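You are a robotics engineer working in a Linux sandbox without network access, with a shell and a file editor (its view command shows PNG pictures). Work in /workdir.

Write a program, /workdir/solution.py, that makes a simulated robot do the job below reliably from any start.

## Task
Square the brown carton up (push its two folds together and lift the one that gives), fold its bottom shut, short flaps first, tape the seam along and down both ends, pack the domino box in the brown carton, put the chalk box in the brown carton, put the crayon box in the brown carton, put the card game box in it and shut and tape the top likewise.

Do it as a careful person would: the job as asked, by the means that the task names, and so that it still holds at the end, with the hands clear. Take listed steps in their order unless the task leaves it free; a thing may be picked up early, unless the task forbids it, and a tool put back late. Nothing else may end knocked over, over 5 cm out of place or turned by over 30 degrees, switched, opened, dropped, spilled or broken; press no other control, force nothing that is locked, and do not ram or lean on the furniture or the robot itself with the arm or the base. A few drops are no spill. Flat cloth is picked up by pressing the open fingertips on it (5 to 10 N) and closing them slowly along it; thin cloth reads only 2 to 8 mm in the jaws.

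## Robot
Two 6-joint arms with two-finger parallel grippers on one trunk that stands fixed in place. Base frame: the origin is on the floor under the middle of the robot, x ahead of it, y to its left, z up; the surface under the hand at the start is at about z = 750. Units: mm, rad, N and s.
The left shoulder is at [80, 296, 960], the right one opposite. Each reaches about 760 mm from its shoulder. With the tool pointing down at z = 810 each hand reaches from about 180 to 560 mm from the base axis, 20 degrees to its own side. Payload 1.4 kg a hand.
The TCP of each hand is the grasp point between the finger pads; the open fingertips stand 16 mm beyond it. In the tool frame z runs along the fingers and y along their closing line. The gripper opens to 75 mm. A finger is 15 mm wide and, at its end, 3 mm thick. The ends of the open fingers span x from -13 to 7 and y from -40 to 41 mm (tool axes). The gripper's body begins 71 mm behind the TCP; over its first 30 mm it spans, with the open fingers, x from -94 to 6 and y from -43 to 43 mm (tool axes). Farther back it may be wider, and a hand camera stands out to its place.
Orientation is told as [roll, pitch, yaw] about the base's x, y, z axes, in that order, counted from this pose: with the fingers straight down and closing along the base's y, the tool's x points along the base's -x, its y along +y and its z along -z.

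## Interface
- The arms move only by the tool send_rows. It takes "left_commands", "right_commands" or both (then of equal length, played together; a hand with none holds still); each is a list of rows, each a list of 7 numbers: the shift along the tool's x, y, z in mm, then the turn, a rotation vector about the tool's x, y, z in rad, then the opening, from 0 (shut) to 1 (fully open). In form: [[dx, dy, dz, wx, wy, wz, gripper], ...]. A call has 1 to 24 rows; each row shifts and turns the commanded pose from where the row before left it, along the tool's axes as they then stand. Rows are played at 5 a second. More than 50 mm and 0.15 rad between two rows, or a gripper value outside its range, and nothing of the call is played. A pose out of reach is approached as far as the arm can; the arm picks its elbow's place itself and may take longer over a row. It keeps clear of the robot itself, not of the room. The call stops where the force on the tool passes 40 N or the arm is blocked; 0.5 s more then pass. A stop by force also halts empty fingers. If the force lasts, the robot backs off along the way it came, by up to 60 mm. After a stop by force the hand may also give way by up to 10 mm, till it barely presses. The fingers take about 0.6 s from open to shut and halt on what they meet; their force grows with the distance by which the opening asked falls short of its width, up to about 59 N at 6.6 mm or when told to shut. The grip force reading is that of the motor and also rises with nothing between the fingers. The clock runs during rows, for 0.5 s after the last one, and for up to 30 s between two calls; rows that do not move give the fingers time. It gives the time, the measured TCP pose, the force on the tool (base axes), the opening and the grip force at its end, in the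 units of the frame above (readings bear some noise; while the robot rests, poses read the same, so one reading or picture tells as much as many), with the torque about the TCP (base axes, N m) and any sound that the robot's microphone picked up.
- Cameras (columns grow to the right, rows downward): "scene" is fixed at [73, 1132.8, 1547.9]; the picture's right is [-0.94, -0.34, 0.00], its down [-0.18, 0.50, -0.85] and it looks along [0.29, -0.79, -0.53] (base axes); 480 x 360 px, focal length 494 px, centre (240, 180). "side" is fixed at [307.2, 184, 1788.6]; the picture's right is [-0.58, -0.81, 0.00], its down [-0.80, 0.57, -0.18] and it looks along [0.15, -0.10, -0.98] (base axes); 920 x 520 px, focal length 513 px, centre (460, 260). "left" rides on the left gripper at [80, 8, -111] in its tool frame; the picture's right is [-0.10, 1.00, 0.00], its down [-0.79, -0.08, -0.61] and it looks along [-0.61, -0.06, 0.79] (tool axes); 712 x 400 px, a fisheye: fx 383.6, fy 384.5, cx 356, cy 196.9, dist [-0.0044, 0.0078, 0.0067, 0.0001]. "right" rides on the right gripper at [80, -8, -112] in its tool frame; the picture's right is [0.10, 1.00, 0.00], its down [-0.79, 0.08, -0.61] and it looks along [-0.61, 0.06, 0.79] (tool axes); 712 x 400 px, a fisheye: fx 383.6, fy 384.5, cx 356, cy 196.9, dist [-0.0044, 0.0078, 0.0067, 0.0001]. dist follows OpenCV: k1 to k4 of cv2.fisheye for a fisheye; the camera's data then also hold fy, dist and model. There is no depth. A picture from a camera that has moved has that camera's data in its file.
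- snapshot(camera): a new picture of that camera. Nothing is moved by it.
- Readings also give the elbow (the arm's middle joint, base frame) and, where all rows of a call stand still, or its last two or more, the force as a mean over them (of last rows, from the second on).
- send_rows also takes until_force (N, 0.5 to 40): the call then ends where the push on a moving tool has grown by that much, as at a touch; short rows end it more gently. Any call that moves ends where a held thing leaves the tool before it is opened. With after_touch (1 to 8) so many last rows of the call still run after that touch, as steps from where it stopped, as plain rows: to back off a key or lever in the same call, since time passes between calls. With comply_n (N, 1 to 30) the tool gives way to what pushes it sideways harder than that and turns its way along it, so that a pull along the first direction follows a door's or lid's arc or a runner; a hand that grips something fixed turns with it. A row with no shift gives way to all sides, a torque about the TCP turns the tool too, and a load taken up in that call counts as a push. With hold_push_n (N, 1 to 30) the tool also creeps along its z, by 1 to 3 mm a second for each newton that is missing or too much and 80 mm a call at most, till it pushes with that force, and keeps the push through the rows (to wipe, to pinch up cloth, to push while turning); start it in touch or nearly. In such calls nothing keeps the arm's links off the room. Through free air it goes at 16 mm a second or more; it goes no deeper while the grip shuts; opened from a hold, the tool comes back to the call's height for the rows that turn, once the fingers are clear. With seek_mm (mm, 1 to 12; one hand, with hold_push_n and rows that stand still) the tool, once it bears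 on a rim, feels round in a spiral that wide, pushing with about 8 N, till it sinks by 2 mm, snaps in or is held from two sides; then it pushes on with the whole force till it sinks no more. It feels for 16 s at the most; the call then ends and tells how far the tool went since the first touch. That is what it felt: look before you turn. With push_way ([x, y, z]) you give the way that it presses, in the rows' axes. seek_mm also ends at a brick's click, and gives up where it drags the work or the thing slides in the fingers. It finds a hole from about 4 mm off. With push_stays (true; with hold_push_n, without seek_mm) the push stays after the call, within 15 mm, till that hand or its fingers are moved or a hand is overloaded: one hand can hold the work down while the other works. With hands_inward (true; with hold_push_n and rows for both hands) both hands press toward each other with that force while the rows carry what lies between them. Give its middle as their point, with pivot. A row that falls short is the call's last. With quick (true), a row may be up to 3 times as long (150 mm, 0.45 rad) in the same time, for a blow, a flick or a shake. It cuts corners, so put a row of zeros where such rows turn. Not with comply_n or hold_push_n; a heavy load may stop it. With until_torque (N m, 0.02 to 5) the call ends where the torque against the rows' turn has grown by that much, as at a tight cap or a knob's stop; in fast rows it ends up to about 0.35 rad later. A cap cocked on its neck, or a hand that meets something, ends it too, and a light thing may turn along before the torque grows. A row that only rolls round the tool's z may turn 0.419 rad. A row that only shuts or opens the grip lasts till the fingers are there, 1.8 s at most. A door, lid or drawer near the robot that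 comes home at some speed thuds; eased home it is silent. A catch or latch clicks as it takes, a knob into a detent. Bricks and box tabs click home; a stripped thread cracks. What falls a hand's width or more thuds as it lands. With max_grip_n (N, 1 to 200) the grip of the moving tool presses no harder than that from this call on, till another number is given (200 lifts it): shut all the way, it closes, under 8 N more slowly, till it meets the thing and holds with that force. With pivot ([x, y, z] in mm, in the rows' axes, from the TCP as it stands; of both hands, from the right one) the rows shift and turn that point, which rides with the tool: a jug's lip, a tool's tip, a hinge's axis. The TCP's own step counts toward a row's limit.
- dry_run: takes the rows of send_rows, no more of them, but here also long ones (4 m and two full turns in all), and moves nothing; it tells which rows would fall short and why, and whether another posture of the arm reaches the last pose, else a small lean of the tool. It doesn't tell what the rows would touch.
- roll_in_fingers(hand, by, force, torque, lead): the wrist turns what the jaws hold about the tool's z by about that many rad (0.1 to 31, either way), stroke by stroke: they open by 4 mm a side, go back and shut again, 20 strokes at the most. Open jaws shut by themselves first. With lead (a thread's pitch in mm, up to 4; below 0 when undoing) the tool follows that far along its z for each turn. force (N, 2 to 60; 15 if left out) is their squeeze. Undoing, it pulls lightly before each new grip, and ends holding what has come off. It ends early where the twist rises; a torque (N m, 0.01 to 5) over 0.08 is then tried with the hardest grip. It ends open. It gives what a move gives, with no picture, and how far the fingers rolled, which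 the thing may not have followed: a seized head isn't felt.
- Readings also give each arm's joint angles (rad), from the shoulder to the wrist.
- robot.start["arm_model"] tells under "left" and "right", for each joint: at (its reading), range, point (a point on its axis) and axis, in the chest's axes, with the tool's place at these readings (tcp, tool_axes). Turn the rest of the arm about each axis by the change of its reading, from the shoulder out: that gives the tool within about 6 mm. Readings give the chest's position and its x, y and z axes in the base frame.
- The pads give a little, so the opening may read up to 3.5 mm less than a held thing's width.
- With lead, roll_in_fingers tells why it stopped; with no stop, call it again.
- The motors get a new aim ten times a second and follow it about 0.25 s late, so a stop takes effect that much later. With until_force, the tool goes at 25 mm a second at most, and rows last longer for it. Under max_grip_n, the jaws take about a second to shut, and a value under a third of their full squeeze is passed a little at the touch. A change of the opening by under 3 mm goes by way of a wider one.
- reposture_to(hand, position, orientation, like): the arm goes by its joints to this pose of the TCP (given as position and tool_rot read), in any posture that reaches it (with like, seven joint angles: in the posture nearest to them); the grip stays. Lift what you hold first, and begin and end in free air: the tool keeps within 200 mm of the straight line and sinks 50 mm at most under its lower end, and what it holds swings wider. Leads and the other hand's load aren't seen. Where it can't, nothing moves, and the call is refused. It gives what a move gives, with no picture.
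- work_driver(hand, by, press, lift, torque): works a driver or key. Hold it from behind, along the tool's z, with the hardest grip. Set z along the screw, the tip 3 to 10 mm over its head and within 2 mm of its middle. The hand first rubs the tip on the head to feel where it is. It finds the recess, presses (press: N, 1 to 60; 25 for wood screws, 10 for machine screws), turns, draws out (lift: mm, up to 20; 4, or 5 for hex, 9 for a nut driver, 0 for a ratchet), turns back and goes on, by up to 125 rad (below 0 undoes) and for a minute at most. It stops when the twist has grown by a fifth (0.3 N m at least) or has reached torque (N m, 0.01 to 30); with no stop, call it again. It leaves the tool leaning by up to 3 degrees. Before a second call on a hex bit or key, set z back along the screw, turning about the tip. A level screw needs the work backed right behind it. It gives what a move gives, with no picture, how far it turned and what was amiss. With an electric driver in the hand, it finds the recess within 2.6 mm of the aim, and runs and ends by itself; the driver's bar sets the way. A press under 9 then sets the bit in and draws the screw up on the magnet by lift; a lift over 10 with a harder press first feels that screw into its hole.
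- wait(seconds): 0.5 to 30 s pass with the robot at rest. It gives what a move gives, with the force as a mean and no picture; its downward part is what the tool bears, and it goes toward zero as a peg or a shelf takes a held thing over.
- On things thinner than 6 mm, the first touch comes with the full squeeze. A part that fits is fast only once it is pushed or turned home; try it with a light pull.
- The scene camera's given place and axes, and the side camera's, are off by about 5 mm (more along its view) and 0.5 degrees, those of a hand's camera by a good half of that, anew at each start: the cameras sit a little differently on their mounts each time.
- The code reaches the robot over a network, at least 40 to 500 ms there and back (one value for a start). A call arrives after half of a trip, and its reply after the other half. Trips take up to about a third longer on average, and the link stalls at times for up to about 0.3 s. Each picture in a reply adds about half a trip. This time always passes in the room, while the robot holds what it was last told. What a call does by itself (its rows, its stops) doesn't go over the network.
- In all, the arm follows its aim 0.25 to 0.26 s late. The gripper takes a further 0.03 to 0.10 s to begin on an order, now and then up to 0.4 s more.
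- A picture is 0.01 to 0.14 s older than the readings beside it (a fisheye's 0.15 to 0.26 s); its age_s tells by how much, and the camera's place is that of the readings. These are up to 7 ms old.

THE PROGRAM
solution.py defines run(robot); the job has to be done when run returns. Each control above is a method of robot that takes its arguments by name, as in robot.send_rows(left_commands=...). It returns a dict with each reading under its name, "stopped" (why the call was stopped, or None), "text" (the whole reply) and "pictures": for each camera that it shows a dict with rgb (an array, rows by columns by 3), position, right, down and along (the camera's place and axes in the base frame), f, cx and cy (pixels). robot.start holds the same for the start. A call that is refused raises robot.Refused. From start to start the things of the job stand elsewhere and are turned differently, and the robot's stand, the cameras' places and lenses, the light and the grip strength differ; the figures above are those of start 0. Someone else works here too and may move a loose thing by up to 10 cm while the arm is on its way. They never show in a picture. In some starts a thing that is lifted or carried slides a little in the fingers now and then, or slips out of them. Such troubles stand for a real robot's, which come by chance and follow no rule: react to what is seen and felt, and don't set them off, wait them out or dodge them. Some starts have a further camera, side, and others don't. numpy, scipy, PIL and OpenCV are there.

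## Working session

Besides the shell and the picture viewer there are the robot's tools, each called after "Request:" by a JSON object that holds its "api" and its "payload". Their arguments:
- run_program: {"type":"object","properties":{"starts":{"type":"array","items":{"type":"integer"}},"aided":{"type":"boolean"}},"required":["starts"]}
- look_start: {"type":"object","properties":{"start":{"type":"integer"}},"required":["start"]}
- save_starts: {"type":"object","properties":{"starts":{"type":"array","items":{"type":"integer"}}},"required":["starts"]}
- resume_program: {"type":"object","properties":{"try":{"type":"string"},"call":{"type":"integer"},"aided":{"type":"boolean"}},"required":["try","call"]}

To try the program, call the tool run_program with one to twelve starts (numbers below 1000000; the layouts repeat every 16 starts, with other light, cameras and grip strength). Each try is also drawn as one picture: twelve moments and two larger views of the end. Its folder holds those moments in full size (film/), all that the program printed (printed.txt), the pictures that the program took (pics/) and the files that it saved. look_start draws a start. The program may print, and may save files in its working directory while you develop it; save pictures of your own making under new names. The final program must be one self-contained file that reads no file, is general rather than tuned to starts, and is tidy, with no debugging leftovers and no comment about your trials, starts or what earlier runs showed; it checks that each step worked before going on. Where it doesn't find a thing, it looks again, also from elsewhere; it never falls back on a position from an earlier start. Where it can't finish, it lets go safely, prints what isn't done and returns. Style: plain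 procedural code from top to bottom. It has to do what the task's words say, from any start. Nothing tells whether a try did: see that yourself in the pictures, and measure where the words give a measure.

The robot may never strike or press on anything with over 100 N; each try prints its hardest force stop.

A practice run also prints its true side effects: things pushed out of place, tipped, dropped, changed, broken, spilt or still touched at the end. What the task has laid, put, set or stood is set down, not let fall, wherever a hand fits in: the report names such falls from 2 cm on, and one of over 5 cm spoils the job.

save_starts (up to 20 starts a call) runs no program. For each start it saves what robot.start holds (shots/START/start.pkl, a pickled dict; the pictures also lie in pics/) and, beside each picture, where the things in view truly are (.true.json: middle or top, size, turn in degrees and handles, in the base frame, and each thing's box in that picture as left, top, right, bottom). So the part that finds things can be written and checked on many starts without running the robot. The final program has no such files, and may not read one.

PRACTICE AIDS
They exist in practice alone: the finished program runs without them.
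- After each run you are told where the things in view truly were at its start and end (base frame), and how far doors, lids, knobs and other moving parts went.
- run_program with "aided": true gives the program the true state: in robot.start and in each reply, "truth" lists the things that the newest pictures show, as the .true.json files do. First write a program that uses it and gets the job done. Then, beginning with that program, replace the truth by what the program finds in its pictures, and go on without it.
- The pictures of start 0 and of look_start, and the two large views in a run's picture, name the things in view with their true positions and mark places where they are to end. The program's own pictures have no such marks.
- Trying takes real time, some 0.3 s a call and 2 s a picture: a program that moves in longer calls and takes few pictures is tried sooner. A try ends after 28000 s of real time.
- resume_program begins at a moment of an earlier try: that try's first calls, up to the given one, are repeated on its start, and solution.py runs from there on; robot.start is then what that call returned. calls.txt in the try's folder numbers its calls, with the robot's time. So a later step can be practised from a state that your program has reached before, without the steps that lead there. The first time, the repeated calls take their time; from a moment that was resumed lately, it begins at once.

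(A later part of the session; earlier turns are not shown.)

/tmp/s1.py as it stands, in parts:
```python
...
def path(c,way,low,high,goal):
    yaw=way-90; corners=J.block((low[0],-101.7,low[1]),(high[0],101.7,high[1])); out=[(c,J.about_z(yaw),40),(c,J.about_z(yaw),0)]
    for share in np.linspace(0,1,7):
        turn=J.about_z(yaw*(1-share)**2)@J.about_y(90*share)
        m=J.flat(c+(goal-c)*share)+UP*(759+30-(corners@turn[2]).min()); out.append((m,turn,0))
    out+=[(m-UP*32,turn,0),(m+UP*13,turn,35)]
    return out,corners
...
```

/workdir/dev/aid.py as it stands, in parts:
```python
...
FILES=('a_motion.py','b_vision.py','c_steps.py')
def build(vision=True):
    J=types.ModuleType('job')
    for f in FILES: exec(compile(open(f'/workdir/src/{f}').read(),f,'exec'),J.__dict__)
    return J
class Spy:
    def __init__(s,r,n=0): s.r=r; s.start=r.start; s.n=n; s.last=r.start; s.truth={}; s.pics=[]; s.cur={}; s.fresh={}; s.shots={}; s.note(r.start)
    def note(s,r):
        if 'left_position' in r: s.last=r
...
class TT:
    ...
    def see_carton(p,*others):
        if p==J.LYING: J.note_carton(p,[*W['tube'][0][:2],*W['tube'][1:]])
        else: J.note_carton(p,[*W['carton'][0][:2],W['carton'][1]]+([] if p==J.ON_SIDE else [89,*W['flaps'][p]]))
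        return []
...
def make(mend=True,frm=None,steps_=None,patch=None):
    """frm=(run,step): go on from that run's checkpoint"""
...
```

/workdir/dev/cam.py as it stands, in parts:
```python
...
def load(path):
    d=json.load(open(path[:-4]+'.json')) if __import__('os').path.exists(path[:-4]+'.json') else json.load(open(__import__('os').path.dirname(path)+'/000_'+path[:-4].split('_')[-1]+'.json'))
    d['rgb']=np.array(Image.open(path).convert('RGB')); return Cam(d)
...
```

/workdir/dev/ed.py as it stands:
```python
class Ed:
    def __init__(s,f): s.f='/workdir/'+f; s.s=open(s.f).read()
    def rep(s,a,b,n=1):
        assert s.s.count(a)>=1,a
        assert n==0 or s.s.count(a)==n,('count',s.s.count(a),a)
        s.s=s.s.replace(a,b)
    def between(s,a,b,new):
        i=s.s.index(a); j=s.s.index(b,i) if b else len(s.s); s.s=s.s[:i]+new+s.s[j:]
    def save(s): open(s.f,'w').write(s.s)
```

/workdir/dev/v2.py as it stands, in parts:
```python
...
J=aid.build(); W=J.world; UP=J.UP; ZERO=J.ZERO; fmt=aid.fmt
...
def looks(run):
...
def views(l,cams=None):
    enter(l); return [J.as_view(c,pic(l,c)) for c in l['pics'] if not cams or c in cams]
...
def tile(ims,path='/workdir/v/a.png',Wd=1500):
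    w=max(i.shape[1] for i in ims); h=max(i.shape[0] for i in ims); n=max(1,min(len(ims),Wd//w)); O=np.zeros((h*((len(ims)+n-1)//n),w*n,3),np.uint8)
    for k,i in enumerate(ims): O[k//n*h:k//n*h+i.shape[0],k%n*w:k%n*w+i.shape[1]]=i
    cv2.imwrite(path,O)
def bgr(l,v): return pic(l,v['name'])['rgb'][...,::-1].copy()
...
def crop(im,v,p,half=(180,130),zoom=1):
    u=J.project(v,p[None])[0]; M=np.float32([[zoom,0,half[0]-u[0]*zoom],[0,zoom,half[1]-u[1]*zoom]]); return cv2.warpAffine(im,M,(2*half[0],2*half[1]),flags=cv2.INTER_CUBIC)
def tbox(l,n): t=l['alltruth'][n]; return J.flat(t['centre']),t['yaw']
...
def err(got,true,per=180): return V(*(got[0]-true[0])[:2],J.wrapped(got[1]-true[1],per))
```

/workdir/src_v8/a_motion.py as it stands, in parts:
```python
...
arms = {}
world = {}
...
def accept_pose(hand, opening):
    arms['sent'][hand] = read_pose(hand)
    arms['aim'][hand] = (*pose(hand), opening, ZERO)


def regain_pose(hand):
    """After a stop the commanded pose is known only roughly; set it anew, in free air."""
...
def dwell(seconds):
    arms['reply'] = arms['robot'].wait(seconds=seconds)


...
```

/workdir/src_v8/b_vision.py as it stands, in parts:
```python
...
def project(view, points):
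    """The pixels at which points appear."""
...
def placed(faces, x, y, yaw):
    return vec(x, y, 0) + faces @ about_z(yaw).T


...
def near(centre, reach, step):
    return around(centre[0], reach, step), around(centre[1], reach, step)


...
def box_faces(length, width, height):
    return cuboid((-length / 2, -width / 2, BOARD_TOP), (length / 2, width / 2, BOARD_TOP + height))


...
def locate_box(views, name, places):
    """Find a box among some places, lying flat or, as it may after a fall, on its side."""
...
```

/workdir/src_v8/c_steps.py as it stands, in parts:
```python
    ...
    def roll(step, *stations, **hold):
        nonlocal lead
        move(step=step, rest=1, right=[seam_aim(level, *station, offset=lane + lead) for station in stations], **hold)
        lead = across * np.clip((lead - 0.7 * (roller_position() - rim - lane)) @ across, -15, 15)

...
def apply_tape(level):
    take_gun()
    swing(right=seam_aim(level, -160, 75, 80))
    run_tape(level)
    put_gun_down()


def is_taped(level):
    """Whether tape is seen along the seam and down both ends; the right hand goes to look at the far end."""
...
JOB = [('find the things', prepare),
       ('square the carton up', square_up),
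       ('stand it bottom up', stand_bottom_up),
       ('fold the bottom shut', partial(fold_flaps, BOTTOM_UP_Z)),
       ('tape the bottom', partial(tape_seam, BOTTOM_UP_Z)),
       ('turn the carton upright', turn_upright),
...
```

View /workdir/v/a.png

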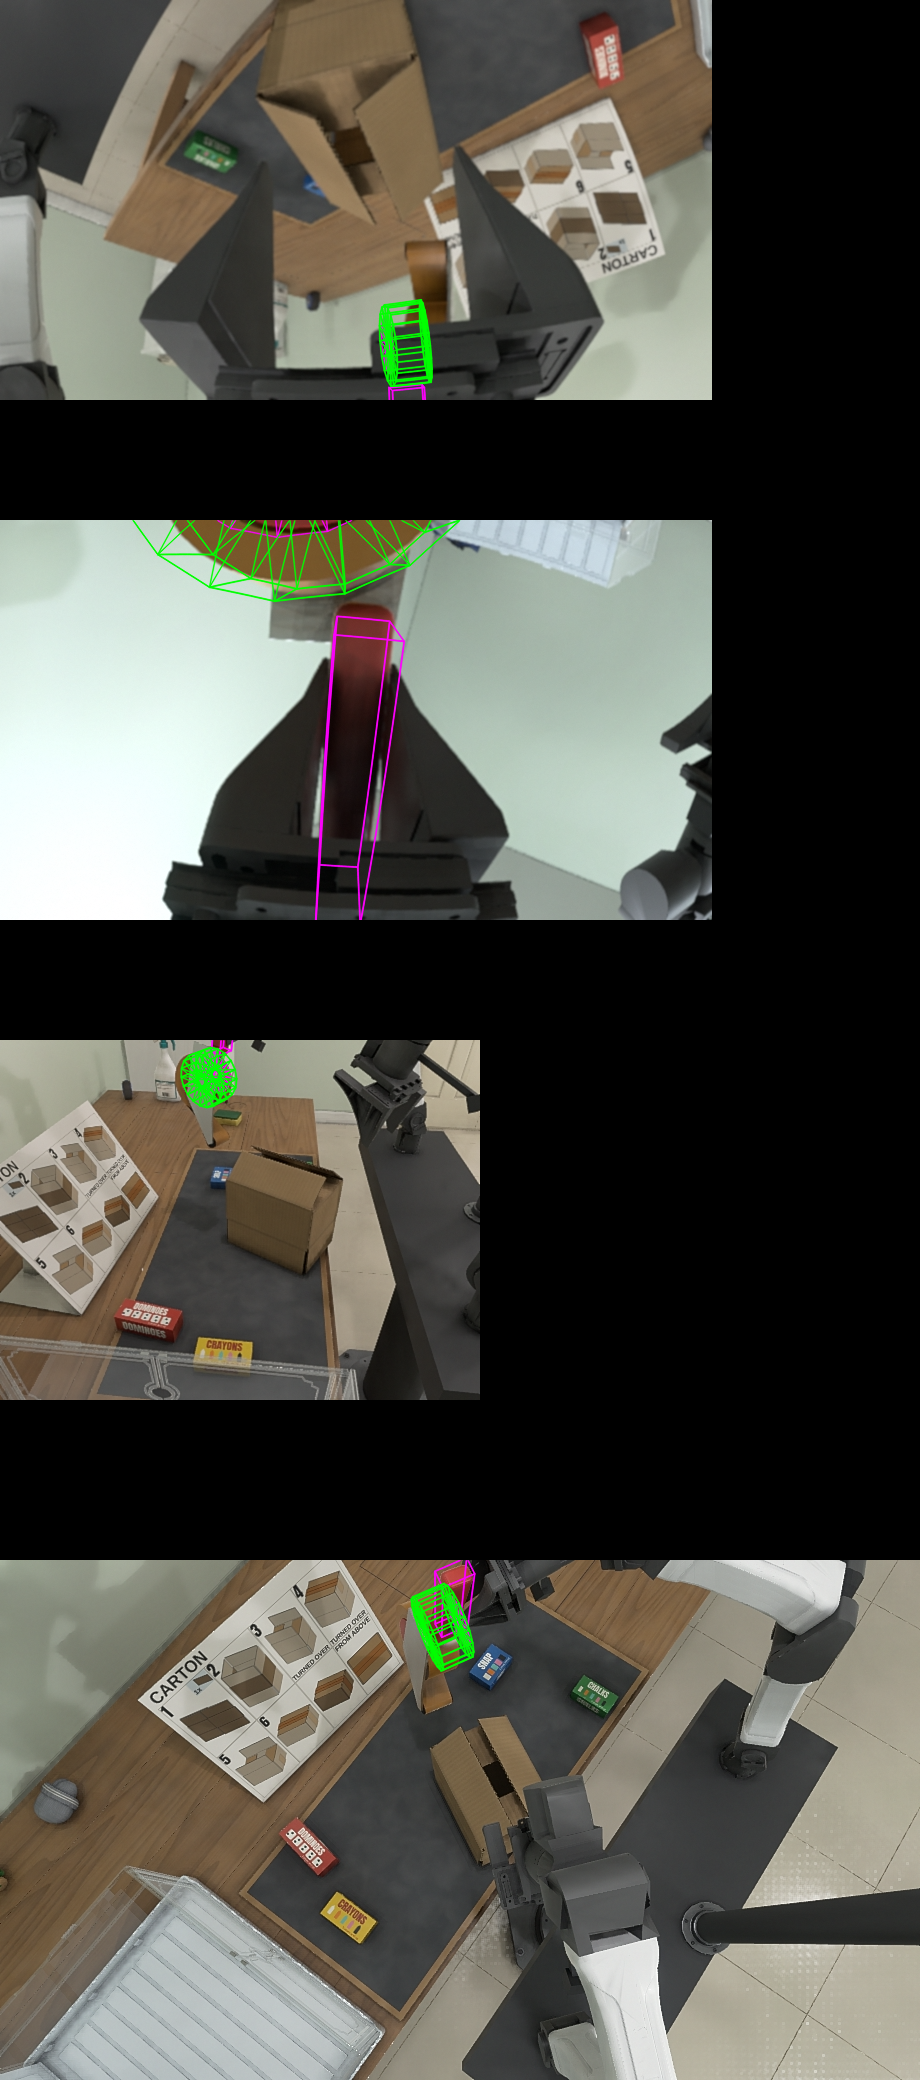

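```bash
cd /workdir; grep "run_tape" runs/062_start127/trace.txt | sed 's/| C.*roller/roller/' | cut -c1-150; grep -n "FAIL" runs/062_start127/vis.txt | cut -c1-200; awk '/STEP 7/{f=1} f' runs/062_start127/trace.txt | sed 's/| C [^|]* t [-0-9? ]*/|/' | cut -c1-250 | head -40
```

```text
260 t380 run_tape:819<apply_tape:867 r[3 0 -9 F 1 -1 -4 w22] roller -146 0 61 
261 t381 look:93<run_tape:820  roller -146 0 61 
266 t384 run_tape:830<apply_tape:867 l[0 0 1 F -0 1 -0 w67] roller -147 -1 61 
267 t388 run_tape:831<apply_tape:867 l[-5 9 -4 F -1 0 18 w67] roller -147 -1 62 
268 t390 roll:826<run_tape:832 r[-1 -1 -5 F 1 1 -4 w22] roller -143 -2 -59 
269 t392 roll:826<run_tape:833 r[-0 2 -6 F 0 0 -5 w22] roller -119 4 -61 
270 t394 roll:826<run_tape:834 l[-3 7 -4 F -4 3 19 w67] r[-2 3 -5 F 5 -3 -4 w22] roller -116 2 -60 
271 t396 roll:826<run_tape:836 r[2 2 -4 F 4 -3 -4 w22] roller -116 2 -32 heard: rip
272 t398 roll:826<run_tape:837 r[1 2 -4 F 6 -3 -4 w22] roller -118 2 -8 heard: rip
273 t402 roll:826<run_tape:838 l[-5 8 -3 F -0 1 18 w67] r[-1 2 -1 F 1 0 -2 w22] roller -111 1 38 
274 t403 roll:826<run_tape:840 r[-5 7 -7 F 1 -0 -4 w22] roller -85 -2 31 
275 t405 roll:826<run_tape:842 r[-5 6 -1 F 1 0 -3 w22] roller -86 1 13 
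276 t408 roll:826<run_tape:843 r[-5 6 0 F 1 -0 4 w22] roller -84 2 13 heard: rip
277 t411 roll:826<run_tape:844 r[-5 7 1 F 2 -0 6 w22] roller -53 3 13 heard: rip
278 t413 run_tape:846<apply_tape:867 l[1 2 -4 F 0 0 -0 w68] roller -53 3 13 
279 t416 run_tape:847<apply_tape:867 l[-6 9 -3 F 1 2 16 w0] roller -51 4 13 
280 t419 roll:826<run_tape:849 r[-7 7 3 F 1 -0 4 w22] roller -20 5 12 heard: rip, rip
281 t422 roll:826<run_tape:849 r[-7 8 3 F 2 -0 4 w22] roller 8 6 14 heard: rip
282 t424 roll:826<run_tape:849 r[-7 8 5 F 1 0 5 w22] roller 30 4 12 heard: rip
283 t425 roll:826<run_tape:849 r[-6 6 5 F 1 0 4 w22] roller 50 3 13 heard: rip
284 t427 roll:826<run_tape:849 r[-6 6 5 F 1 -0 4 w22] roller 71 3 12 heard: rip
285 t428 roll:826<run_tape:851 r[-6 6 5 F 0 -2 4 w22] roller 87 5 12 heard: rip
286 t433 roll:826<run_tape:852 r[1 2 -1 F 0 0 -4 w22] roller 132 -2 -13 
287 t435 roll:826<run_tape:853 l[-8 8 -5 F 2 0 19 w0] r[3 -4 -3 F -4 2 -3 w22] roller 116 -3 -13 heard: rip
288 t437 roll:826<run_tape:854 r[3 -4 -4 F -5 4 -3 w22] roller 117 5 -36 heard: rip
289 t439 roll:826<run_tape:855 r[2 -4 -4 F -5 3 -4 w22] roller 116 7 -58 heard: rip
290 t442 roll:826<run_tape:856 r[2 -2 -7 F -4 1 -4 w22] roller 116 7 -62 heard: snap
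291 t443 roll:826<run_tape:857 l[-5 7 -3 F -1 1 15 w0] r[-0 -1 -4 F -0 -1 -3 w22] roller 144 8 -60 
292 t445 roll:826<run_tape:858 r[-2 5 -7 F 0 2 -4 w22] roller 145 11 36 
293 t448 run_tape:859<apply_tape:867 l[1 1 -3 F -1 0 -2 w0] roller 145 10 36 
294 t452 run_tape:860<apply_tape:867 r[1 0 -2 F -3 -1 -7 w22] roller -143 2 68 
295 t453 run_tape:861<apply_tape:867 l[3 2 -1 F 1 -1 -0 w75] roller -145 2 68 
15:12 c99 FAIL chalk box find_box e -1.2 -12.0 -1.8  ((1.55),[(0.74),(0.36)]) cpu1
40:37 c392 FAIL chalk box see_box e 0.1 -11.5 -0.1  ((1.67),[(0.70),(0.11)]) cpu0
42:39 c405 FAIL chalk box find_box e -2.0 -12.7 -0.6  ((1.95),[(0.85),(0.28)]) cpu1
43:40 c411 FAIL chalk box see_box e 0.2 -11.5 0.1  ((1.65),[(0.71),(0.17)]) cpu0
45:42 c425 FAIL chalk box find_box e -1.8 -12.8 -0.3  ((1.94),[(0.87),(0.30)]) cpu1
46:43 c431 FAIL chalk box see_box e 0.2 -11.5 -0.3  ((1.65),[(0.67),(0.13)]) cpu0
48:45 c444 FAIL chalk box find_box e -1.9 -12.9 -0.1  ((1.94),[(0.87),(0.29)]) cpu1
49:46 c450 FAIL chalk box see_box e 0.2 -11.4 -0.0  ((1.65),[(0.69),(0.13)]) cpu0
51:48 c463 FAIL chalk box find_box e -1.9 -12.7 -0.6  ((1.94),[(0.87),(0.28)]) cpu1
52:49 c469 FAIL chalk box see_box e 0.2 -11.5 -0.5  ((1.68),[(0.68),(0.10)]) cpu0
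54:51 c482 FAIL chalk box find_box e -1.8 -12.8 -0.2  ((1.94),[(0.87),(0.31)]) cpu1
55:52 c488 FAIL chalk box see_box e 0.3 -11.4 -0.1  ((1.65),[(0.67),(0.11)]) cpu0
57:54 c501 FAIL chalk box find_box e -1.9 -12.8 -0.1  ((1.94),[(0.87),(0.26)]) cpu1
58:54 c501 FAIL back_off Trouble('the chalk box could not be gripped') pick_box:231<put_in_carton:917<attempt:27<pack_box:952<run:996 None cpu0
STEP 7 call 386 t 594.4
387 t599 approach:125<grip_box:192 r[2 1 1 F 2 1 1 w71] |
388 t600 approach:126<grip_box:192 r[1 1 1 F -0 -0 1 w71] |
389 t601 look:93<see_box:388  |
393 t603 grip_box:196<pick_box:225 r[2 2 2 F 0 0 -1 w71] |
394 t604 grip_box:197<pick_box:225 r[0 2 1 F 0 1 1 w71] |
395 t605 look:93<see_box:388  |
399 t608 lift_away:130<pick_box:228 r[-2 1 -0 F -0 -1 -1 w71] |
400 t612 pick_box:229<put_in_carton:917 r[1 -0 -2 F -1 -1 -2 w75] |
401 t613 look:93<find_box:384  |
406 t618 approach:125<grip_box:192 r[-0 2 -0 F -0 0 -0 w71] |
407 t619 approach:126<grip_box:192 r[2 1 1 F 1 0 0 w71] |
408 t620 look:93<see_box:388  |
412 t622 grip_box:196<pick_box:225 r[3 2 1 F 0 0 1 w71] |
413 t623 grip_box:197<pick_box:225 r[0 0 -1 F 1 -1 -0 w71] |
414 t624 grip_box:197<pick_box:225 r[-0 1 -1 F -0 -0 -1 w71] |
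415 t625 look:93<see_box:388  |
419 t627 lift_away:130<pick_box:228 r[-0 1 -1 F -0 -0 -1 w71] |
420 t631 pick_box:229<put_in_carton:917 r[3 0 -0 F 1 1 0 w75] |
421 t632 look:93<find_box:384  |
426 t637 approach:125<grip_box:192 r[-1 -0 -0 F -0 -0 -1 w71] |
427 t638 approach:126<grip_box:192 r[-1 0 0 F -0 1 0 w71] |
428 t640 look:93<see_box:388  |
432 t642 grip_box:196<pick_box:225 r[1 1 2 F -0 -0 1 w71] |
433 t643 grip_box:197<pick_box:225 r[0 2 1 F 0 1 -1 w71] |
434 t644 look:93<see_box:388  |
438 t646 lift_away:130<pick_box:228 r[-1 0 -3 F 0 -2 -0 w71] |
439 t650 pick_box:229<put_in_carton:917 r[1 2 -1 F -1 -0 -1 w75] |
440 t651 look:93<find_box:384  |
445 t656 approach:125<grip_box:192 r[0 1 1 F 1 0 1 w71] |
446 t657 approach:126<grip_box:192 r[-1 1 2 F 0 1 1 w71] |
447 t658 look:93<see_box:388  |
451 t660 grip_box:196<pick_box:225 r[1 1 2 F -1 -0 1 w71] |
452 t661 grip_box:197<pick_box:225 r[-0 1 1 F 0 -0 0 w71] |
453 t662 look:93<see_box:388  |
457 t665 lift_away:130<pick_box:228 r[-0 -0 -0 F -0 0 -2 w71] |
458 t669 pick_box:229<put_in_carton:917 r[2 -0 -1 F -1 0 0 w75] |
459 t670 look:93<find_box:384  |
464 t675 approach:125<grip_box:192 r[-1 1 1 F 1 1 -0 w71] |
465 t676 approach:126<grip_box:192 r[-1 1 0 F 1 0 0 w71] |
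```

```bash
cd /workdir; python3 - <<'E'
import sys; sys.path.insert(0,'dev')
from v2 import *
ims=[]
for i in (37,38,39):
    l=looks('062_start127')[i]; vs=views(l); t=tbox(l,'chalk box')
    print(l['tag'],W['boxes']['chalk box'])
    J.locate_box(vs,'chalk box',J.near(t[0],110,12)); g=W['boxes']['chalk box']; print(err(g,t),W['debug'])
    for v in vs:
        u=J.project(v,(t[0]+UP*775)[None])[0]
        if not(0<u[0]<v['clear'].shape[1] and 0<u[1]<v['clear'].shape[0]): continue
        im=bgr(l,v); z=4 if v['name'] in('scene','side') else 1.5
        im=crop(im,v,t[0]+UP*775,(180,150),z)
        def w(faces,col):
            for f in faces:
                for a,b in zip(f,np.roll(f,1,0)):
                    uv=(J.project(v,np.linspace(a,b,6))-u)*z+(180,150); cv2.polylines(im,[np.round(uv*16).astype(np.int32)],False,col,1,cv2.LINE_AA,4)
        w(J.placed(J.box_faces(*J.BOXES['chalk box']),*g[0][:2],g[1]),(255,0,255))
        cv2.putText(im,f"{i} {v['name']}",(5,15),0,0.5,(0,255,255)); ims.append(im)
tile(ims)
E
```

```text
see_box<box_stays<grip_box<pick_box (array([ 231.8, -243. ,    0. ]), np.float64(103.24249271665347))
[ -0.  -11.4  -0.1] (np.float64(1.673828125), [np.float64(0.7155963302752294), np.float64(0.30857142857142855)])
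see_box<box_stays<grip_box<pick_box (array([ 234.1, -242.5,    0. ]), np.float64(104.87796898218852))
[-1.4  0.3  0.3] (np.float64(1.664031982421875), [np.float64(0.5922330097087378), np.float64(0.20231404958677685)])
find_box<pick_box<put_in_carton<pack_box (array([ 232.6, -230.6,    0. ]), np.float64(105.3454161627242))
[ -2.  -12.6  -0.6] (np.float64(1.966796875), [np.float64(0.8484848484848485), np.float64(0.288)])
```

View /workdir/v/a.png

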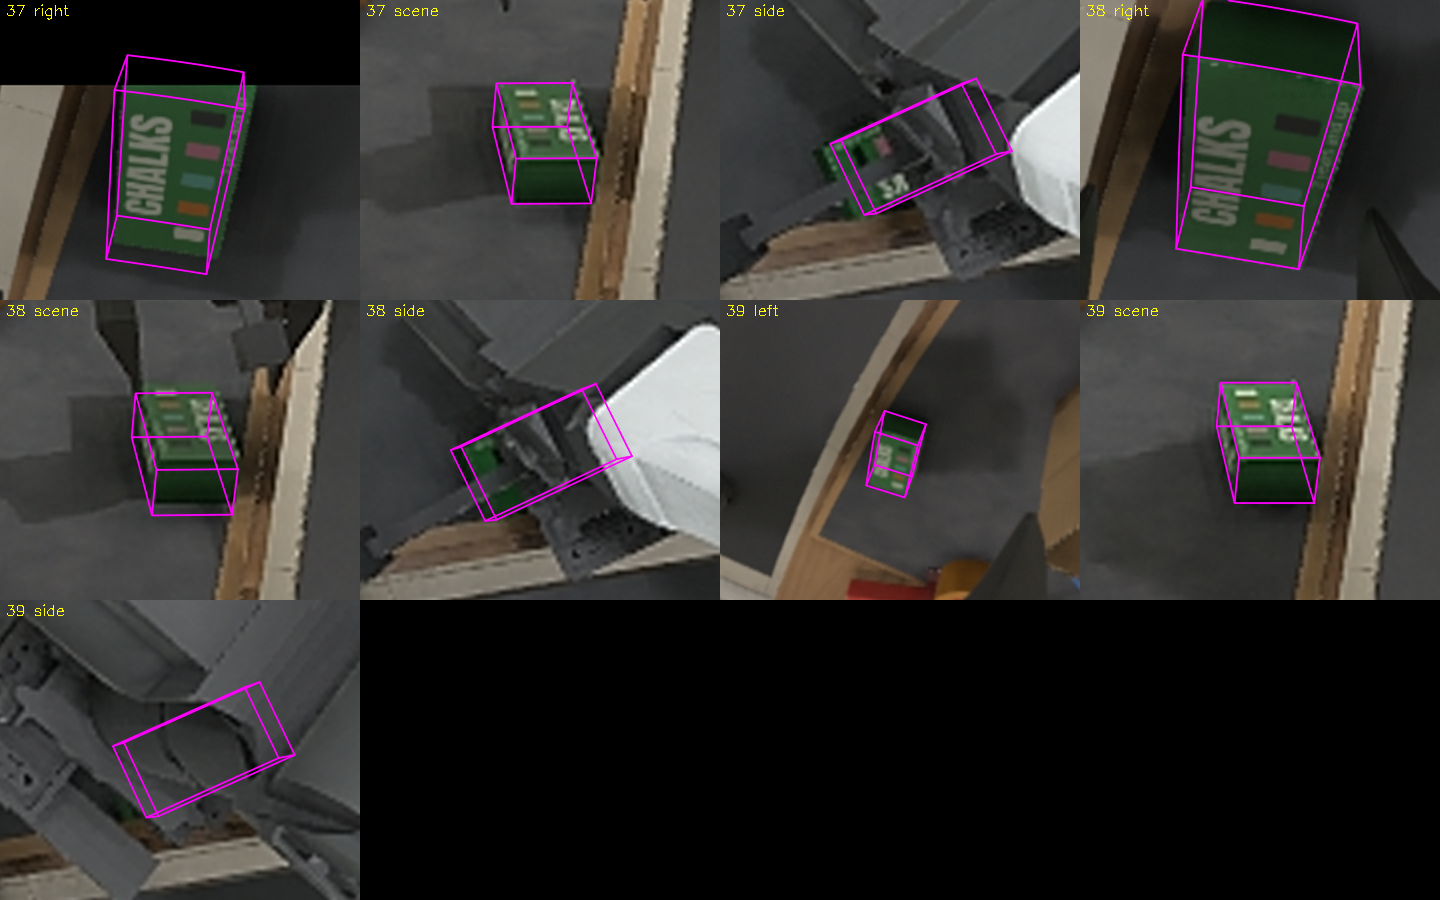

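```bash
cd /workdir; ls runs/061_start114/pics | grep png | awk -F_ '$1>230' | tr '\n' ' ' | sed 's/.png//g'; ls runs/061_start114/pics | grep -v png | head -3; cat runs/061_start114/pics/$(ls runs/061_start114/pics | grep json | tail -1)
```

```text
231_right 232_scene 233_side 243_left 244_right 245_scene 246_side 261_left 262_right 263_scene 264_side 268_right 269_scene 270_side 275_right 276_scene 277_side 290_right 291_scene 292_side 297_right 298_scene 299_side 308_left 309_right 310_scene 311_side 356_left 357_right 358_scene 359_side 362_right 365_left 366_right 367_scene 368_side 370_left 371_right 372_scene 373_side 377_right 378_scene 379_side 387_right 388_scene 389_side 398_left 399_right 400_scene 401_side 446_left 447_right 448_scene 449_side 452_right 455_left 456_right 457_scene 458_side 460_left 461_right 462_scene 463_side 467_right 468_scene 469_side 475_right 476_scene 477_side 486_left 487_right 488_scene 489_side 532_left 533_right 534_scene 535_side 538_right 541_left 542_right 543_scene 544_side 546_left 547_right 548_scene 549_side 000_left.json
000_right.json
000_scene.json
{"position": [278.8, 263.6, 1776.4], "right": [-0.809, -0.5878, 0.0], "down": [-0.5725, 0.788, -0.2266], "along": [0.1332, -0.1833, -0.974], "f": 520.7, "cx": 460.0, "cy": 260.0, "age_s": 0.1}
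```

```bash
cd /workdir; python3 - <<'E'
import cv2,numpy as np
P='runs/061_start114/pics/'
def g(n,h=300):
    i=cv2.imread(P+n+'.png'); i=cv2.resize(i,(int(i.shape[1]*h/i.shape[0]),h)); i=np.pad(i,((0,0),(0,max(0,534-i.shape[1])),(0,0)))[:,:534]; cv2.putText(i,n,(5,20),0,0.6,(0,255,255),2); return i
rows=[['309_right','358_scene','359_side'],['399_right','448_scene','449_side'],['487_right','534_scene','535_side'],['362_right','452_right','538_right']]
cv2.imwrite('v/a.png',np.vstack([np.hstack([g(n) for n in r]) for r in rows]))
E
```

```text
(no output)
```

View /workdir/v/a.png

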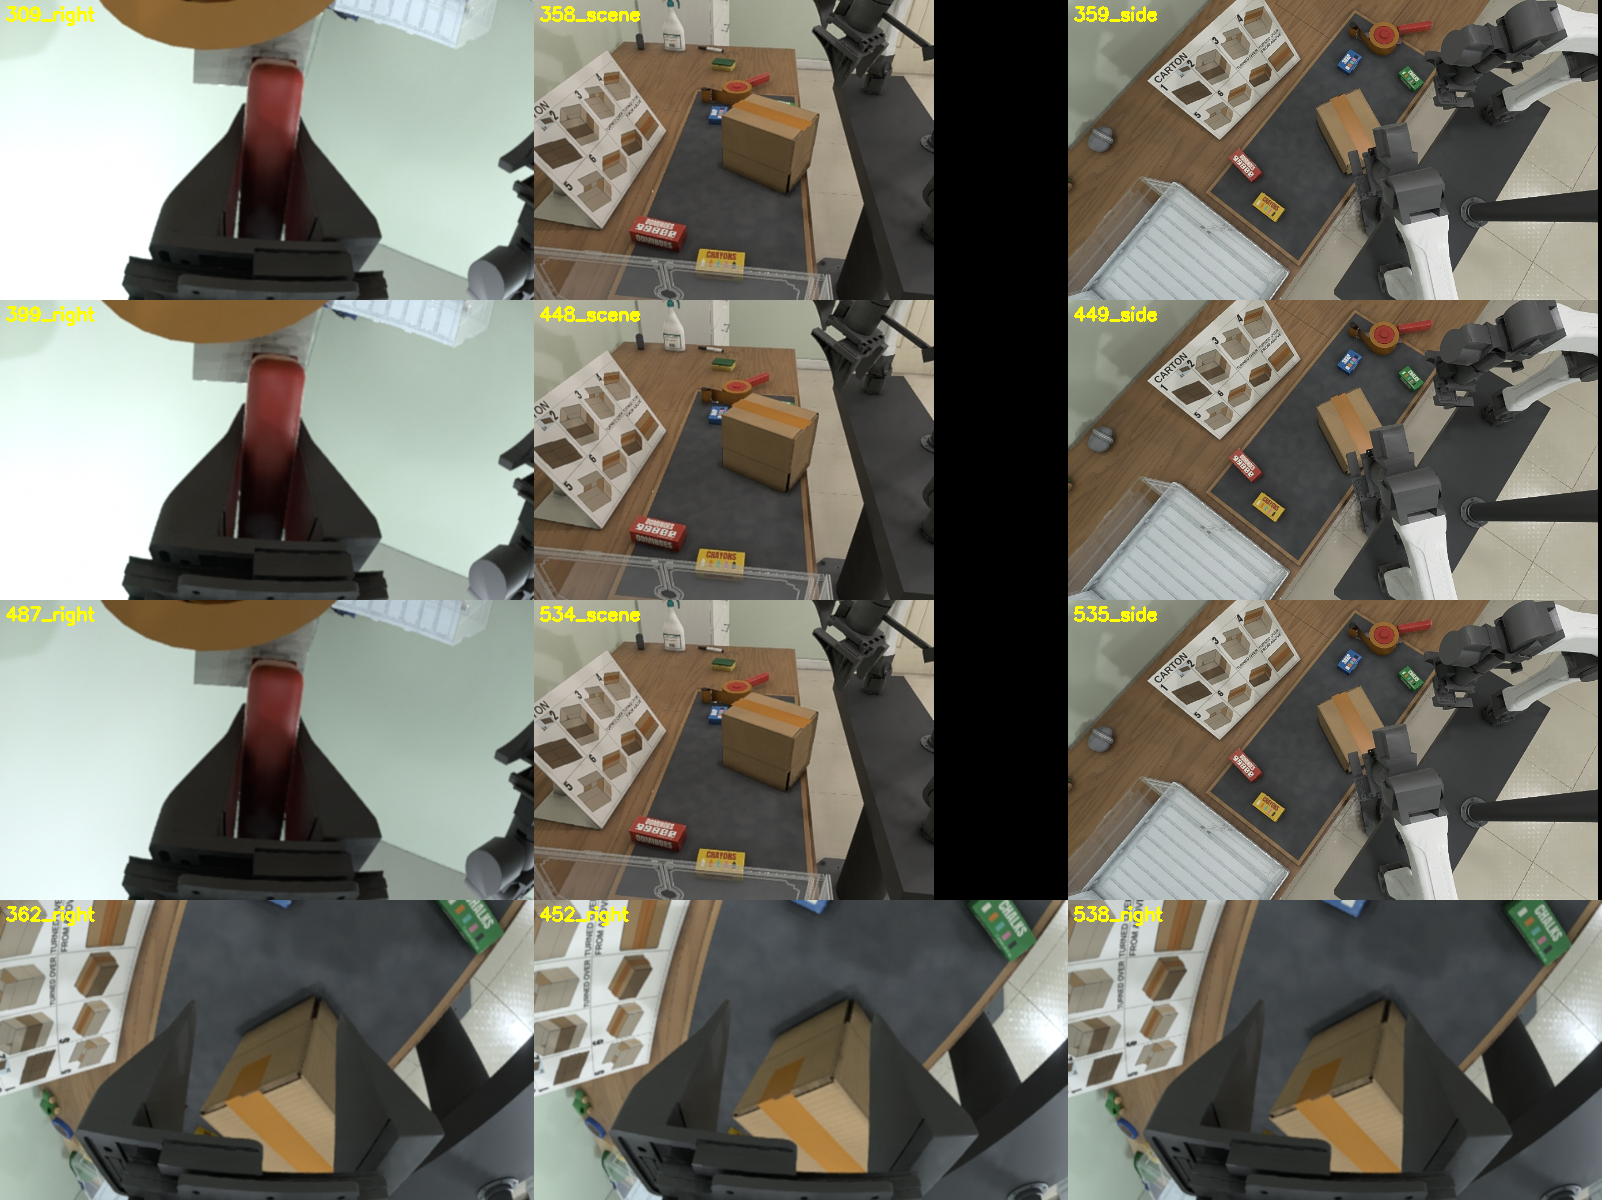

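```bash
cd /workdir; sed -n '205,226p' runs/061_start114/calls.txt | tr '\n' ';'; echo; sed -n '205,226p' runs/062_start114/calls.txt | tr '\n' ';'; sed -n '226,320p' runs/061_start114/calls.txt | awk '{printf "%s:%s:%s ", $1,$2,substr($4,1,2)}'
```

```text
205 299.8 s wait;206 299.9 s snapshot;207 300.2 s snapshot;208 300.4 s snapshot;209 300.6 s snapshot;210 304.1 s send_rows;211 305.7 s send_rows;212 307.2 s send_rows;213 311.6 s send_rows;214 312.9 s send_rows;215 314.1 s send_rows;216 315.9 s send_rows;217 317.1 s wait;218 317.2 s snapshot;219 317.5 s snapshot;220 317.7 s snapshot;221 318.0 s snapshot;222 322.1 s send_rows;223 323.1 s send_rows;224 325.0 s send_rows;225 326.4 s send_rows;226 327.9 s send_rows;
205 304.4 s send_rows;206 305.9 s send_rows;207 307.4 s send_rows;208 308.8 s send_rows;209 317.5 s wait;210 320.3 s send_rows;211 323.3 s send_rows;212 324.4 s wait;213 324.6 s snapshot;214 324.8 s snapshot;215 325.1 s snapshot;216 325.3 s snapshot;217 328.5 s send_rows;218 329.6 s send_rows;219 330.8 s wait;220 330.9 s snapshot;221 331.1 s snapshot;222 331.4 s snapshot;223 333.2 s send_rows;224 334.3 s send_rows;225 335.1 s send_rows;226 335.9 s send_rows;226:327.9:se 227:329.4:se 228:330.8:se 229:332.2:se 230:333.7:se 231:342.3:wa 232:345.3:se 233:348.3:se 234:349.4:wa 235:349.5:sn 236:349.8:sn 237:350.0:sn 238:350.3:sn 239:353.6:se 240:354.6:se 241:355.7:wa 242:355.9:sn 243:356.1:sn 244:356.4:sn 245:358.1:se 246:359.2:se 247:360.0:se 248:361.1:wa 249:361.3:sn 250:361.6:sn 251:361.8:sn 252:363.6:se 253:365.1:se 254:366.7:se 255:369.3:se 256:370.1:se 257:372.2:se 258:373.2:se 259:374.5:se 260:375.9:se 261:377.0:se 262:378.1:se 263:379.2:wa 264:379.4:sn 265:379.6:sn 266:379.9:sn 267:385.8:se 268:386.7:se 269:387.8:se 270:388.9:wa 271:389.0:sn 272:389.3:sn 273:389.5:sn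 274:391.5:se 275:392.8:se 276:394.4:se 277:395.9:se 278:401.4:se 279:402.9:se 280:403.9:se 281:405.1:wa 282:405.2:sn 283:405.5:sn 284:405.7:sn 285:406.0:sn 286:407.9:se 287:412.2:se 288:414.0:se 289:415.5:se 290:417.9:se 291:420.1:se 292:422.0:se 293:425.2:se 294:426.9:se 295:428.6:se 296:432.0:se 297:434.3:se 298:436.6:se 299:440.3:se 300:443.0:se 301:445.5:se 302:447.3:se 303:449.2:se 304:450.8:se 305:452.3:se 306:456.5:se 307:459.2:se 308:461.3:se 309:462.9:se 310:465.6:se 311:467.4:se 312:469.5:se 313:472.2:se 314:475.6:se 315:477.3:se 316:482.8:se 317:484.2:se 318:485.6:se 319:486.5:se 320:488.5:se 
```

```bash
cd /workdir; cat >> dev/aid.py <<'E'
def foreign(run_,step_,fn,call=0):
    """go on in a try that has no log, with the world from another try's checkpoint"""
    def patch(J,spy):
        m=pickle.load(open(f'/workdir/runs/{run_}/marks.pkl','rb'))[step_]
        J.world.update(m['world']); spy.n=call; spy.truth={**m['truth'],**spy.truth}; J.arms['cameras']=m['arms']['cameras']
        def step():
            J.dwell(0.5)
            for h in J.HANDS: J.accept_pose(h,1.)
            J.arms['astray']=set(J.HANDS)
            for h in J.HANDS: J.regain_pose(h)
            fn(J,spy)
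        J.JOB[:]=[('exp',step)]
    return make(False,None,None,patch)
E
cat > solution.py <<'E'
import sys; sys.path.insert(0,'/workdir/dev')
import aid
def fn(J,spy):
    J.see_carton(J.BOTTOM_UP_Z); J.apply_tape(J.BOTTOM_UP_Z); print(J.is_taped(J.BOTTOM_UP_Z))
run=aid.foreign('062_start114',4,fn,234)
E
```

```text
(no output)
```

Request:
{"api": "resume_program", "payload": {"try": "061_start114", "call": 234, "aided": true}}

```text
start 114: the program ran to its end; ended at 514 s after 106 calls; force stops 0; side effects: none; picture: runs/063_start114/film.png
truly, at the start (base frame, mm): brown carton middle [490.0, 80.0, 761.0], turned -90.0 degrees; domino box middle [629.0, 297.0, 777.0], turned 171.0 degrees; brown carton inside top [445.0, 80.0, 832.0], turned -90.0 degrees; chalk box middle [423.0, -220.0, 774.0], turned 179.0 degrees; crayon box middle [482.0, 348.0, 773.0], turned 139.0 degrees; card game box middle [535.0, -225.0, 771.0], turned 5.0 degrees; brown carton left bottom flap middle [408.0, 110.0, 767.0], turned to 0.0 degrees (shut 90.0, open 0.0); brown carton front bottom flap middle [404.0, 80.0, 761.0], turned to 0.0 degrees (shut 90.0, open 0.0); base tier left door middle [436.0, 487.0, 871.0], turned to 0.0 degrees (shut 0.0, open 150.0); brown carton left wall middle [490.0, 110.0, 767.0], turned to 2.0 degrees (shut 90.0, open 0.0); red tape gun middle [499.0, -350.0, 788.0], turned 0.0 degrees; base tier front snap bead middle [545.0, 489.0, 967.0], slid to 0.0 (shut 0.0, open 4.0); brown carton left top flap middle [572.0, 110.0, 767.0], turned to 0.0 degrees (shut 90.0, open 0.0); black work board middle [490.0, 10.0, 754.0], turned -90.0 degrees; base tier door frame middle [545.0, 487.0, 846.0], turned to 90.0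 degrees (shut 0.0, open 90.0); brown carton front top flap middle [576.0, 80.0, 761.0], turned to 0.0 degrees (shut 90.0, open 0.0)
truly, at the end (base frame, mm): brown carton middle [363.0, -48.0, 880.0], turned -27.0 degrees; domino box middle [629.0, 297.0, 777.0], turned 171.0 degrees; brown carton inside top [396.0, 16.0, 925.0], turned -27.0 degrees; chalk box middle [351.0, -297.0, 774.0], turned 165.0 degrees; crayon box middle [481.0, 359.0, 773.0], turned -180.0 degrees; card game box middle [570.0, -225.0, 771.0], turned -90.0 degrees; brown carton left bottom flap middle [338.0, 44.0, 927.0], turned to 90.0 degrees (shut 90.0, open 0.0); brown carton left wall middle [306.0, 61.0, 880.0], turned to 88.7 degrees (shut 90.0, open 0.0); brown carton front bottom flap middle [379.0, -17.0, 931.0], turned to 90.3 degrees (shut 90.0, open 0.0); brown carton back bottom flap middle [415.0, 47.0, 931.0], turned to 90.3 degrees (shut 90.0, open 0.0); brown carton back wall middle [431.0, 78.0, 880.0], turned to 91.3 degrees (shut 90.0, open 0.0); brown carton right bottom flap middle [456.0, -14.0, 927.0], turned to 90.0 degrees (shut 90.0, open 0.0); brown carton left top flap middle [306.0, 61.0, 798.0], turned to 0.0 degrees (shut 90.0, open 0.0); brown carton front top flap middle [364.0, -47.0, 794.0], turned to 1.8 degrees (shut 90.0, open 0.0); brown carton right wall middle [488.0, -31.0, 880.0], turned to 88.7 degrees (shut 90.0, open 0.0); brown carton back top flap middle [431.0, 79.0, 794.0], turned to -0.8 degrees (shut 90.0, open 0.0)
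truly, parts that move: brown carton left bottom flap turns from 90 (shut) to 0 (open) degrees: 0 at the start, 0 to 142.9 on the way, 90 at the end; brown carton front bottom flap turns from 90 (shut) to 0 (open) degrees: 0 at the start, 0 to 90.3 on the way, 90.3 at the end; base tier left door turns from 0 (shut) to 150 (open) degrees: 0 at the start, 0 to 0 on the way, 0 at the end; brown carton left wall turns from 90 (shut) to 0 (open) degrees: 2 at the start, 2 to 135 on the way, 88.7 at the end; base tier front snap bead slides from 0 (shut) to 4 (open) mm: 0 at the start, 0 to 0 on the way, 0 at the end; brown carton left top flap turns from 90 (shut) to 0 (open) degrees: 0 at the start, 0 to 0 on the way, 0 at the end; base tier door frame turns from 0 (shut) to 90 (open) degrees: 90 at the start, 90 to 90 on the way, 90 at the end; brown carton front top flap turns from 90 (shut) to 0 (open) degrees: 0 at the start, 0 to 7.3 on the way, 1.8 at the end
True
All steps are done.
t 514.2 cpu 6 MB 180 C 397 15 880 top -0.00 0.00 -1.00 az 153 th 89 b 90 90 90 90 t 0 ? 2 -1
```

```bash
cd /workdir; grep "run_tape" runs/063_start114/trace.txt | sed 's/| C \([0-9-]* [0-9-]*\).*roller/C \1 roller/' | cut -c1-150; cat runs/063_start114/vis.txt | cut -c1-200
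```

```text
285 t409 run_tape:819<apply_tape:867 r[2 -1 -5 F 2 0 -3 w22] C 398 19 roller -148 -6 64 
286 t410 look:93<run_tape:820  C 398 19 roller -148 -6 64 
291 t414 run_tape:830<apply_tape:867 l[-2 -1 2 F -0 1 1 w68] C 398 19 roller -146 -6 64 
292 t418 run_tape:831<apply_tape:867 l[-6 3 -0 F -2 0 18 w67] C 397 19 roller -147 -5 64 
293 t420 roll:826<run_tape:832 r[1 -1 -4 F 0 0 -4 w22] C 398 18 roller -141 -1 -58 
294 t421 roll:826<run_tape:833 r[1 -1 -5 F -0 0 -4 w22] C 398 18 roller -118 1 -59 
295 t424 roll:826<run_tape:834 l[-3 3 -1 F -5 1 20 w67] r[0 -1 -5 F 4 -4 -6 w22] C 397 18 roller -116 0 -58 
296 t426 roll:826<run_tape:836 r[1 -1 -5 F 4 -3 -4 w22] C 397 18 roller -117 2 -32 heard: rip
297 t428 roll:826<run_tape:837 r[-0 -1 -2 F 6 -3 -5 w22] C 397 18 roller -116 2 -4 heard: rip
298 t431 roll:826<run_tape:838 l[-6 2 -2 F -1 1 18 w67] r[-0 -1 -5 F 0 1 -4 w22] C 397 18 roller -113 1 34 
299 t433 roll:826<run_tape:840 r[-6 3 -10 F 1 0 -4 w22] C 397 18 roller -87 -4 29 
300 t434 roll:826<run_tape:842 r[-5 5 -2 F 1 0 -2 w22] C 397 18 roller -87 5 14 
301 t438 roll:826<run_tape:843 r[-4 3 -1 F 1 -0 4 w22] C 397 17 roller -86 2 12 heard: rip
302 t440 roll:826<run_tape:844 r[-7 3 -1 F 1 -1 5 w22] C 397 16 roller -52 2 12 heard: rip
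303 t442 run_tape:846<apply_tape:867 l[1 -0 -2 F 1 -0 1 w68] C 397 17 roller -52 1 12 
304 t446 run_tape:847<apply_tape:867 l[-6 5 -1 F -0 1 17 w0] C 397 17 roller -50 1 12 
305 t448 roll:826<run_tape:849 r[-6 4 1 F 0 0 4 w22] C 397 16 roller -21 4 12 heard: rip
306 t451 roll:826<run_tape:849 r[-4 5 1 F 1 -0 4 w22] C 397 16 roller 6 5 13 heard: rip
307 t453 roll:826<run_tape:849 r[-5 5 2 F 2 -1 4 w22] C 397 16 roller 26 2 13 heard: rip
308 t455 roll:826<run_tape:849 r[-6 4 3 F 0 -0 3 w22] C 397 16 roller 49 1 13 heard: rip
309 t456 roll:826<run_tape:849 r[-7 4 2 F 0 -1 4 w22] C 396 16 roller 72 0 13 heard: rip
310 t458 roll:826<run_tape:851 r[-6 4 2 F 0 -2 4 w22] C 396 16 roller 85 1 13 heard: rip
311 t462 roll:826<run_tape:852 r[1 -0 -0 F 1 1 -4 w22] C 397 16 roller 132 -3 -11 
312 t465 roll:826<run_tape:853 l[-11 4 -4 F 4 -1 19 w0] r[6 -7 1 F -6 4 -3 w22] C 396 15 roller 116 -5 -10 heard: rip
313 t466 roll:826<run_tape:854 r[3 -6 -3 F -5 2 -4 w22] C 397 15 roller 115 -1 -33 heard: rip
314 t468 roll:826<run_tape:855 r[4 -5 -3 F -6 3 -2 w22] C 397 15 roller 115 4 -55 heard: rip
315 t471 roll:826<run_tape:856 r[2 -2 -7 F -2 1 -5 w22] C 397 15 roller 115 5 -60 heard: snap
316 t473 roll:826<run_tape:857 l[-7 2 -1 F -1 2 16 w0] r[-1 -1 -3 F -0 0 -5 w22] C 397 15 roller 145 7 -56 
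317 t475 roll:826<run_tape:858 r[-3 3 -8 F 2 -1 -6 w22] C 397 15 roller 145 6 38 
318 t478 run_tape:859<apply_tape:867 l[2 -1 -6 F -1 -1 -1 w0] C 397 15 roller 144 6 39 
319 t481 run_tape:860<apply_tape:867 r[-2 -0 -2 F -2 -0 -5 w22] C 397 15 roller -140 2 67 
320 t483 run_tape:861<apply_tape:867 l[3 -0 -2 F -0 1 -1 w75] C 397 15 roller -140 2 67 
0 c242 ok carton 880.0 e -2.4 -1.1 -0.5 flaps 51 83 53 84 true 53 88 53 88 ((0.73),[(0.74),(0.74)]) cpu1
1 c248 ok gun e -3.4 -0.4 -0.4 ((2.13),(0.66)) cpu1
2 c255 ok handle_stays True 1.00 cpu0
3 c269 ok gun e -2.5 -0.7 -0.1 ((2.14),(0.61)) cpu1
4 c278 ok handle_stays True 0.90 cpu0
5 c290 ok roller -3.6 -5.4 -3.6 e -0.9 -3.9 1.6 (([3.7,-1.2,0.8,-1.6]),(0.34)) cpu1
6 c336 ok carton 880.0 e -1.5 -0.7 -0.1 flaps 90 90 90 90 true 90 90 90 90 ((0.60),[(0.6),(0.57)]) cpu1
7 c340 ok is_taped True [(1.0),(1.0),(1.0)] cpu0
```

```bash
cd /workdir; python3 - <<'E'
import sys; sys.path.insert(0,'dev')
from ed import Ed
e=Ed('dev/aid.py')
e.rep("    for f in FILES: exec(compile(open(f'/workdir/src/{f}').read(),f,'exec'),J.__dict__)\n","""    for f in FILES:
        s=open(f'/workdir/src/{f}').read()
        for a,b in SUBS: s=s.replace(a,b)
        exec(compile(s,f,'exec'),J.__dict__)
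""")
e.rep("def build(vision=True):","SUBS=[]\ndef build(vision=True):")
e.save()
E
cat > solution.py <<'E'
import sys; sys.path.insert(0,'/workdir/dev')
import aid
aid.SUBS.append(("87 - ahead","world['last'] - ahead"))
def fn(J,spy):
    J.see_carton(J.BOTTOM_UP_Z)
    for last in (76,87):
        J.world['last']=last
        J.apply_tape(J.BOTTOM_UP_Z); print(last,J.is_taped(J.BOTTOM_UP_Z))
run=aid.foreign('062_start114',4,fn,234)
E
```

```text
(no output)
```

Request:
{"api": "resume_program", "payload": {"try": "061_start114", "call": 234, "aided": true}}

```text
start 114: the program ran to its end; ended at 546 s after 127 calls; force stops 0; side effects: none; picture: runs/064_start114/film.png
truly, at the start (base frame, mm): brown carton middle [490.0, 80.0, 761.0], turned -90.0 degrees; domino box middle [629.0, 297.0, 777.0], turned 171.0 degrees; brown carton inside top [445.0, 80.0, 832.0], turned -90.0 degrees; chalk box middle [423.0, -220.0, 774.0], turned 179.0 degrees; crayon box middle [482.0, 348.0, 773.0], turned 139.0 degrees; card game box middle [535.0, -225.0, 771.0], turned 5.0 degrees; brown carton left bottom flap middle [408.0, 110.0, 767.0], turned to 0.0 degrees (shut 90.0, open 0.0); brown carton front bottom flap middle [404.0, 80.0, 761.0], turned to 0.0 degrees (shut 90.0, open 0.0); base tier left door middle [436.0, 487.0, 871.0], turned to 0.0 degrees (shut 0.0, open 150.0); brown carton left wall middle [490.0, 110.0, 767.0], turned to 2.0 degrees (shut 90.0, open 0.0); red tape gun middle [499.0, -350.0, 788.0], turned 0.0 degrees; base tier front snap bead middle [545.0, 489.0, 967.0], slid to 0.0 (shut 0.0, open 4.0); brown carton left top flap middle [572.0, 110.0, 767.0], turned to 0.0 degrees (shut 90.0, open 0.0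); black work board middle [490.0, 10.0, 754.0], turned -90.0 degrees; base tier door frame middle [545.0, 487.0, 846.0], turned to 90.0 degrees (shut 0.0, open 90.0); brown carton front top flap middle [576.0, 80.0, 761.0], turned to 0.0 degrees (shut 90.0, open 0.0)
truly, at the end (base frame, mm): brown carton middle [363.0, -49.0, 880.0], turned -27.0 degrees; domino box middle [629.0, 297.0, 777.0], turned 171.0 degrees; brown carton inside top [396.0, 15.0, 925.0], turned -27.0 degrees; chalk box middle [351.0, -297.0, 774.0], turned 165.0 degrees; crayon box middle [481.0, 359.0, 773.0], turned -180.0 degrees; card game box middle [570.0, -225.0, 771.0], turned -90.0 degrees; brown carton left bottom flap middle [338.0, 43.0, 927.0], turned to 90.0 degrees (shut 90.0, open 0.0); brown carton left wall middle [307.0, 60.0, 880.0], turned to 88.6 degrees (shut 90.0, open 0.0); brown carton front bottom flap middle [379.0, -18.0, 931.0], turned to 90.3 degrees (shut 90.0, open 0.0); brown carton back bottom flap middle [415.0, 45.0, 931.0], turned to 90.3 degrees (shut 90.0, open 0.0); brown carton back wall middle [431.0, 77.0, 880.0], turned to 91.4 degrees (shut 90.0, open 0.0); brown carton right bottom flap middle [457.0, -15.0, 927.0], turned to 90.0 degrees (shut 90.0, open 0.0); brown carton left top flap middle [307.0, 60.0, 798.0], turned to 0.0 degrees (shut 90.0, open 0.0); brown carton front top flap middle [364.0, -48.0, 794.0], turned to 1.7 degrees (shut 90.0, open 0.0); brown carton right wall middle [488.0, -32.0, 880.0], turned to 88.6 degrees (shut 90.0, open 0.0); brown carton back top flap middle [431.0, 78.0, 794.0], turned to -0.8 degrees (shut 90.0, open 0.0)
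truly, parts that move: brown carton left bottom flap turns from 90 (shut) to 0 (open) degrees: 0 at the start, 0 to 90 on the way, 90 at the end; brown carton front bottom flap turns from 90 (shut) to 0 (open) degrees: 0 at the start, 0 to 90.3 on the way, 90.3 at the end; base tier left door turns from 0 (shut) to 150 (open) degrees: 0 at the start, 0 to 0 on the way, 0 at the end; brown carton left wall turns from 90 (shut) to 0 (open) degrees: 2 at the start, 2 to 88.8 on the way, 88.6 at the end; base tier front snap bead slides from 0 (shut) to 4 (open) mm: 0 at the start, 0 to 0 on the way, 0 at the end; brown carton left top flap turns from 90 (shut) to 0 (open) degrees: 0 at the start, 0 to 0 on the way, 0 at the end; base tier door frame turns from 0 (shut) to 90 (open) degrees: 90 at the start, 90 to 90 on the way, 90 at the end; brown carton front top flap turns from 90 (shut) to 0 (open) degrees: 0 at the start, 0 to 1.8 on the way, 1.7 at the end
76 True
Gave up (stopped in row 1 (right hand): the held thing left the tool; the commanded pose is now the measured one). Not done: exp; end
t 546.2 cpu 8 MB 177 C 397 14 880 top -0.00 0.00 -1.00 az 153 th 89 b 90 90 90 90 t 0 ? ? -1
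```

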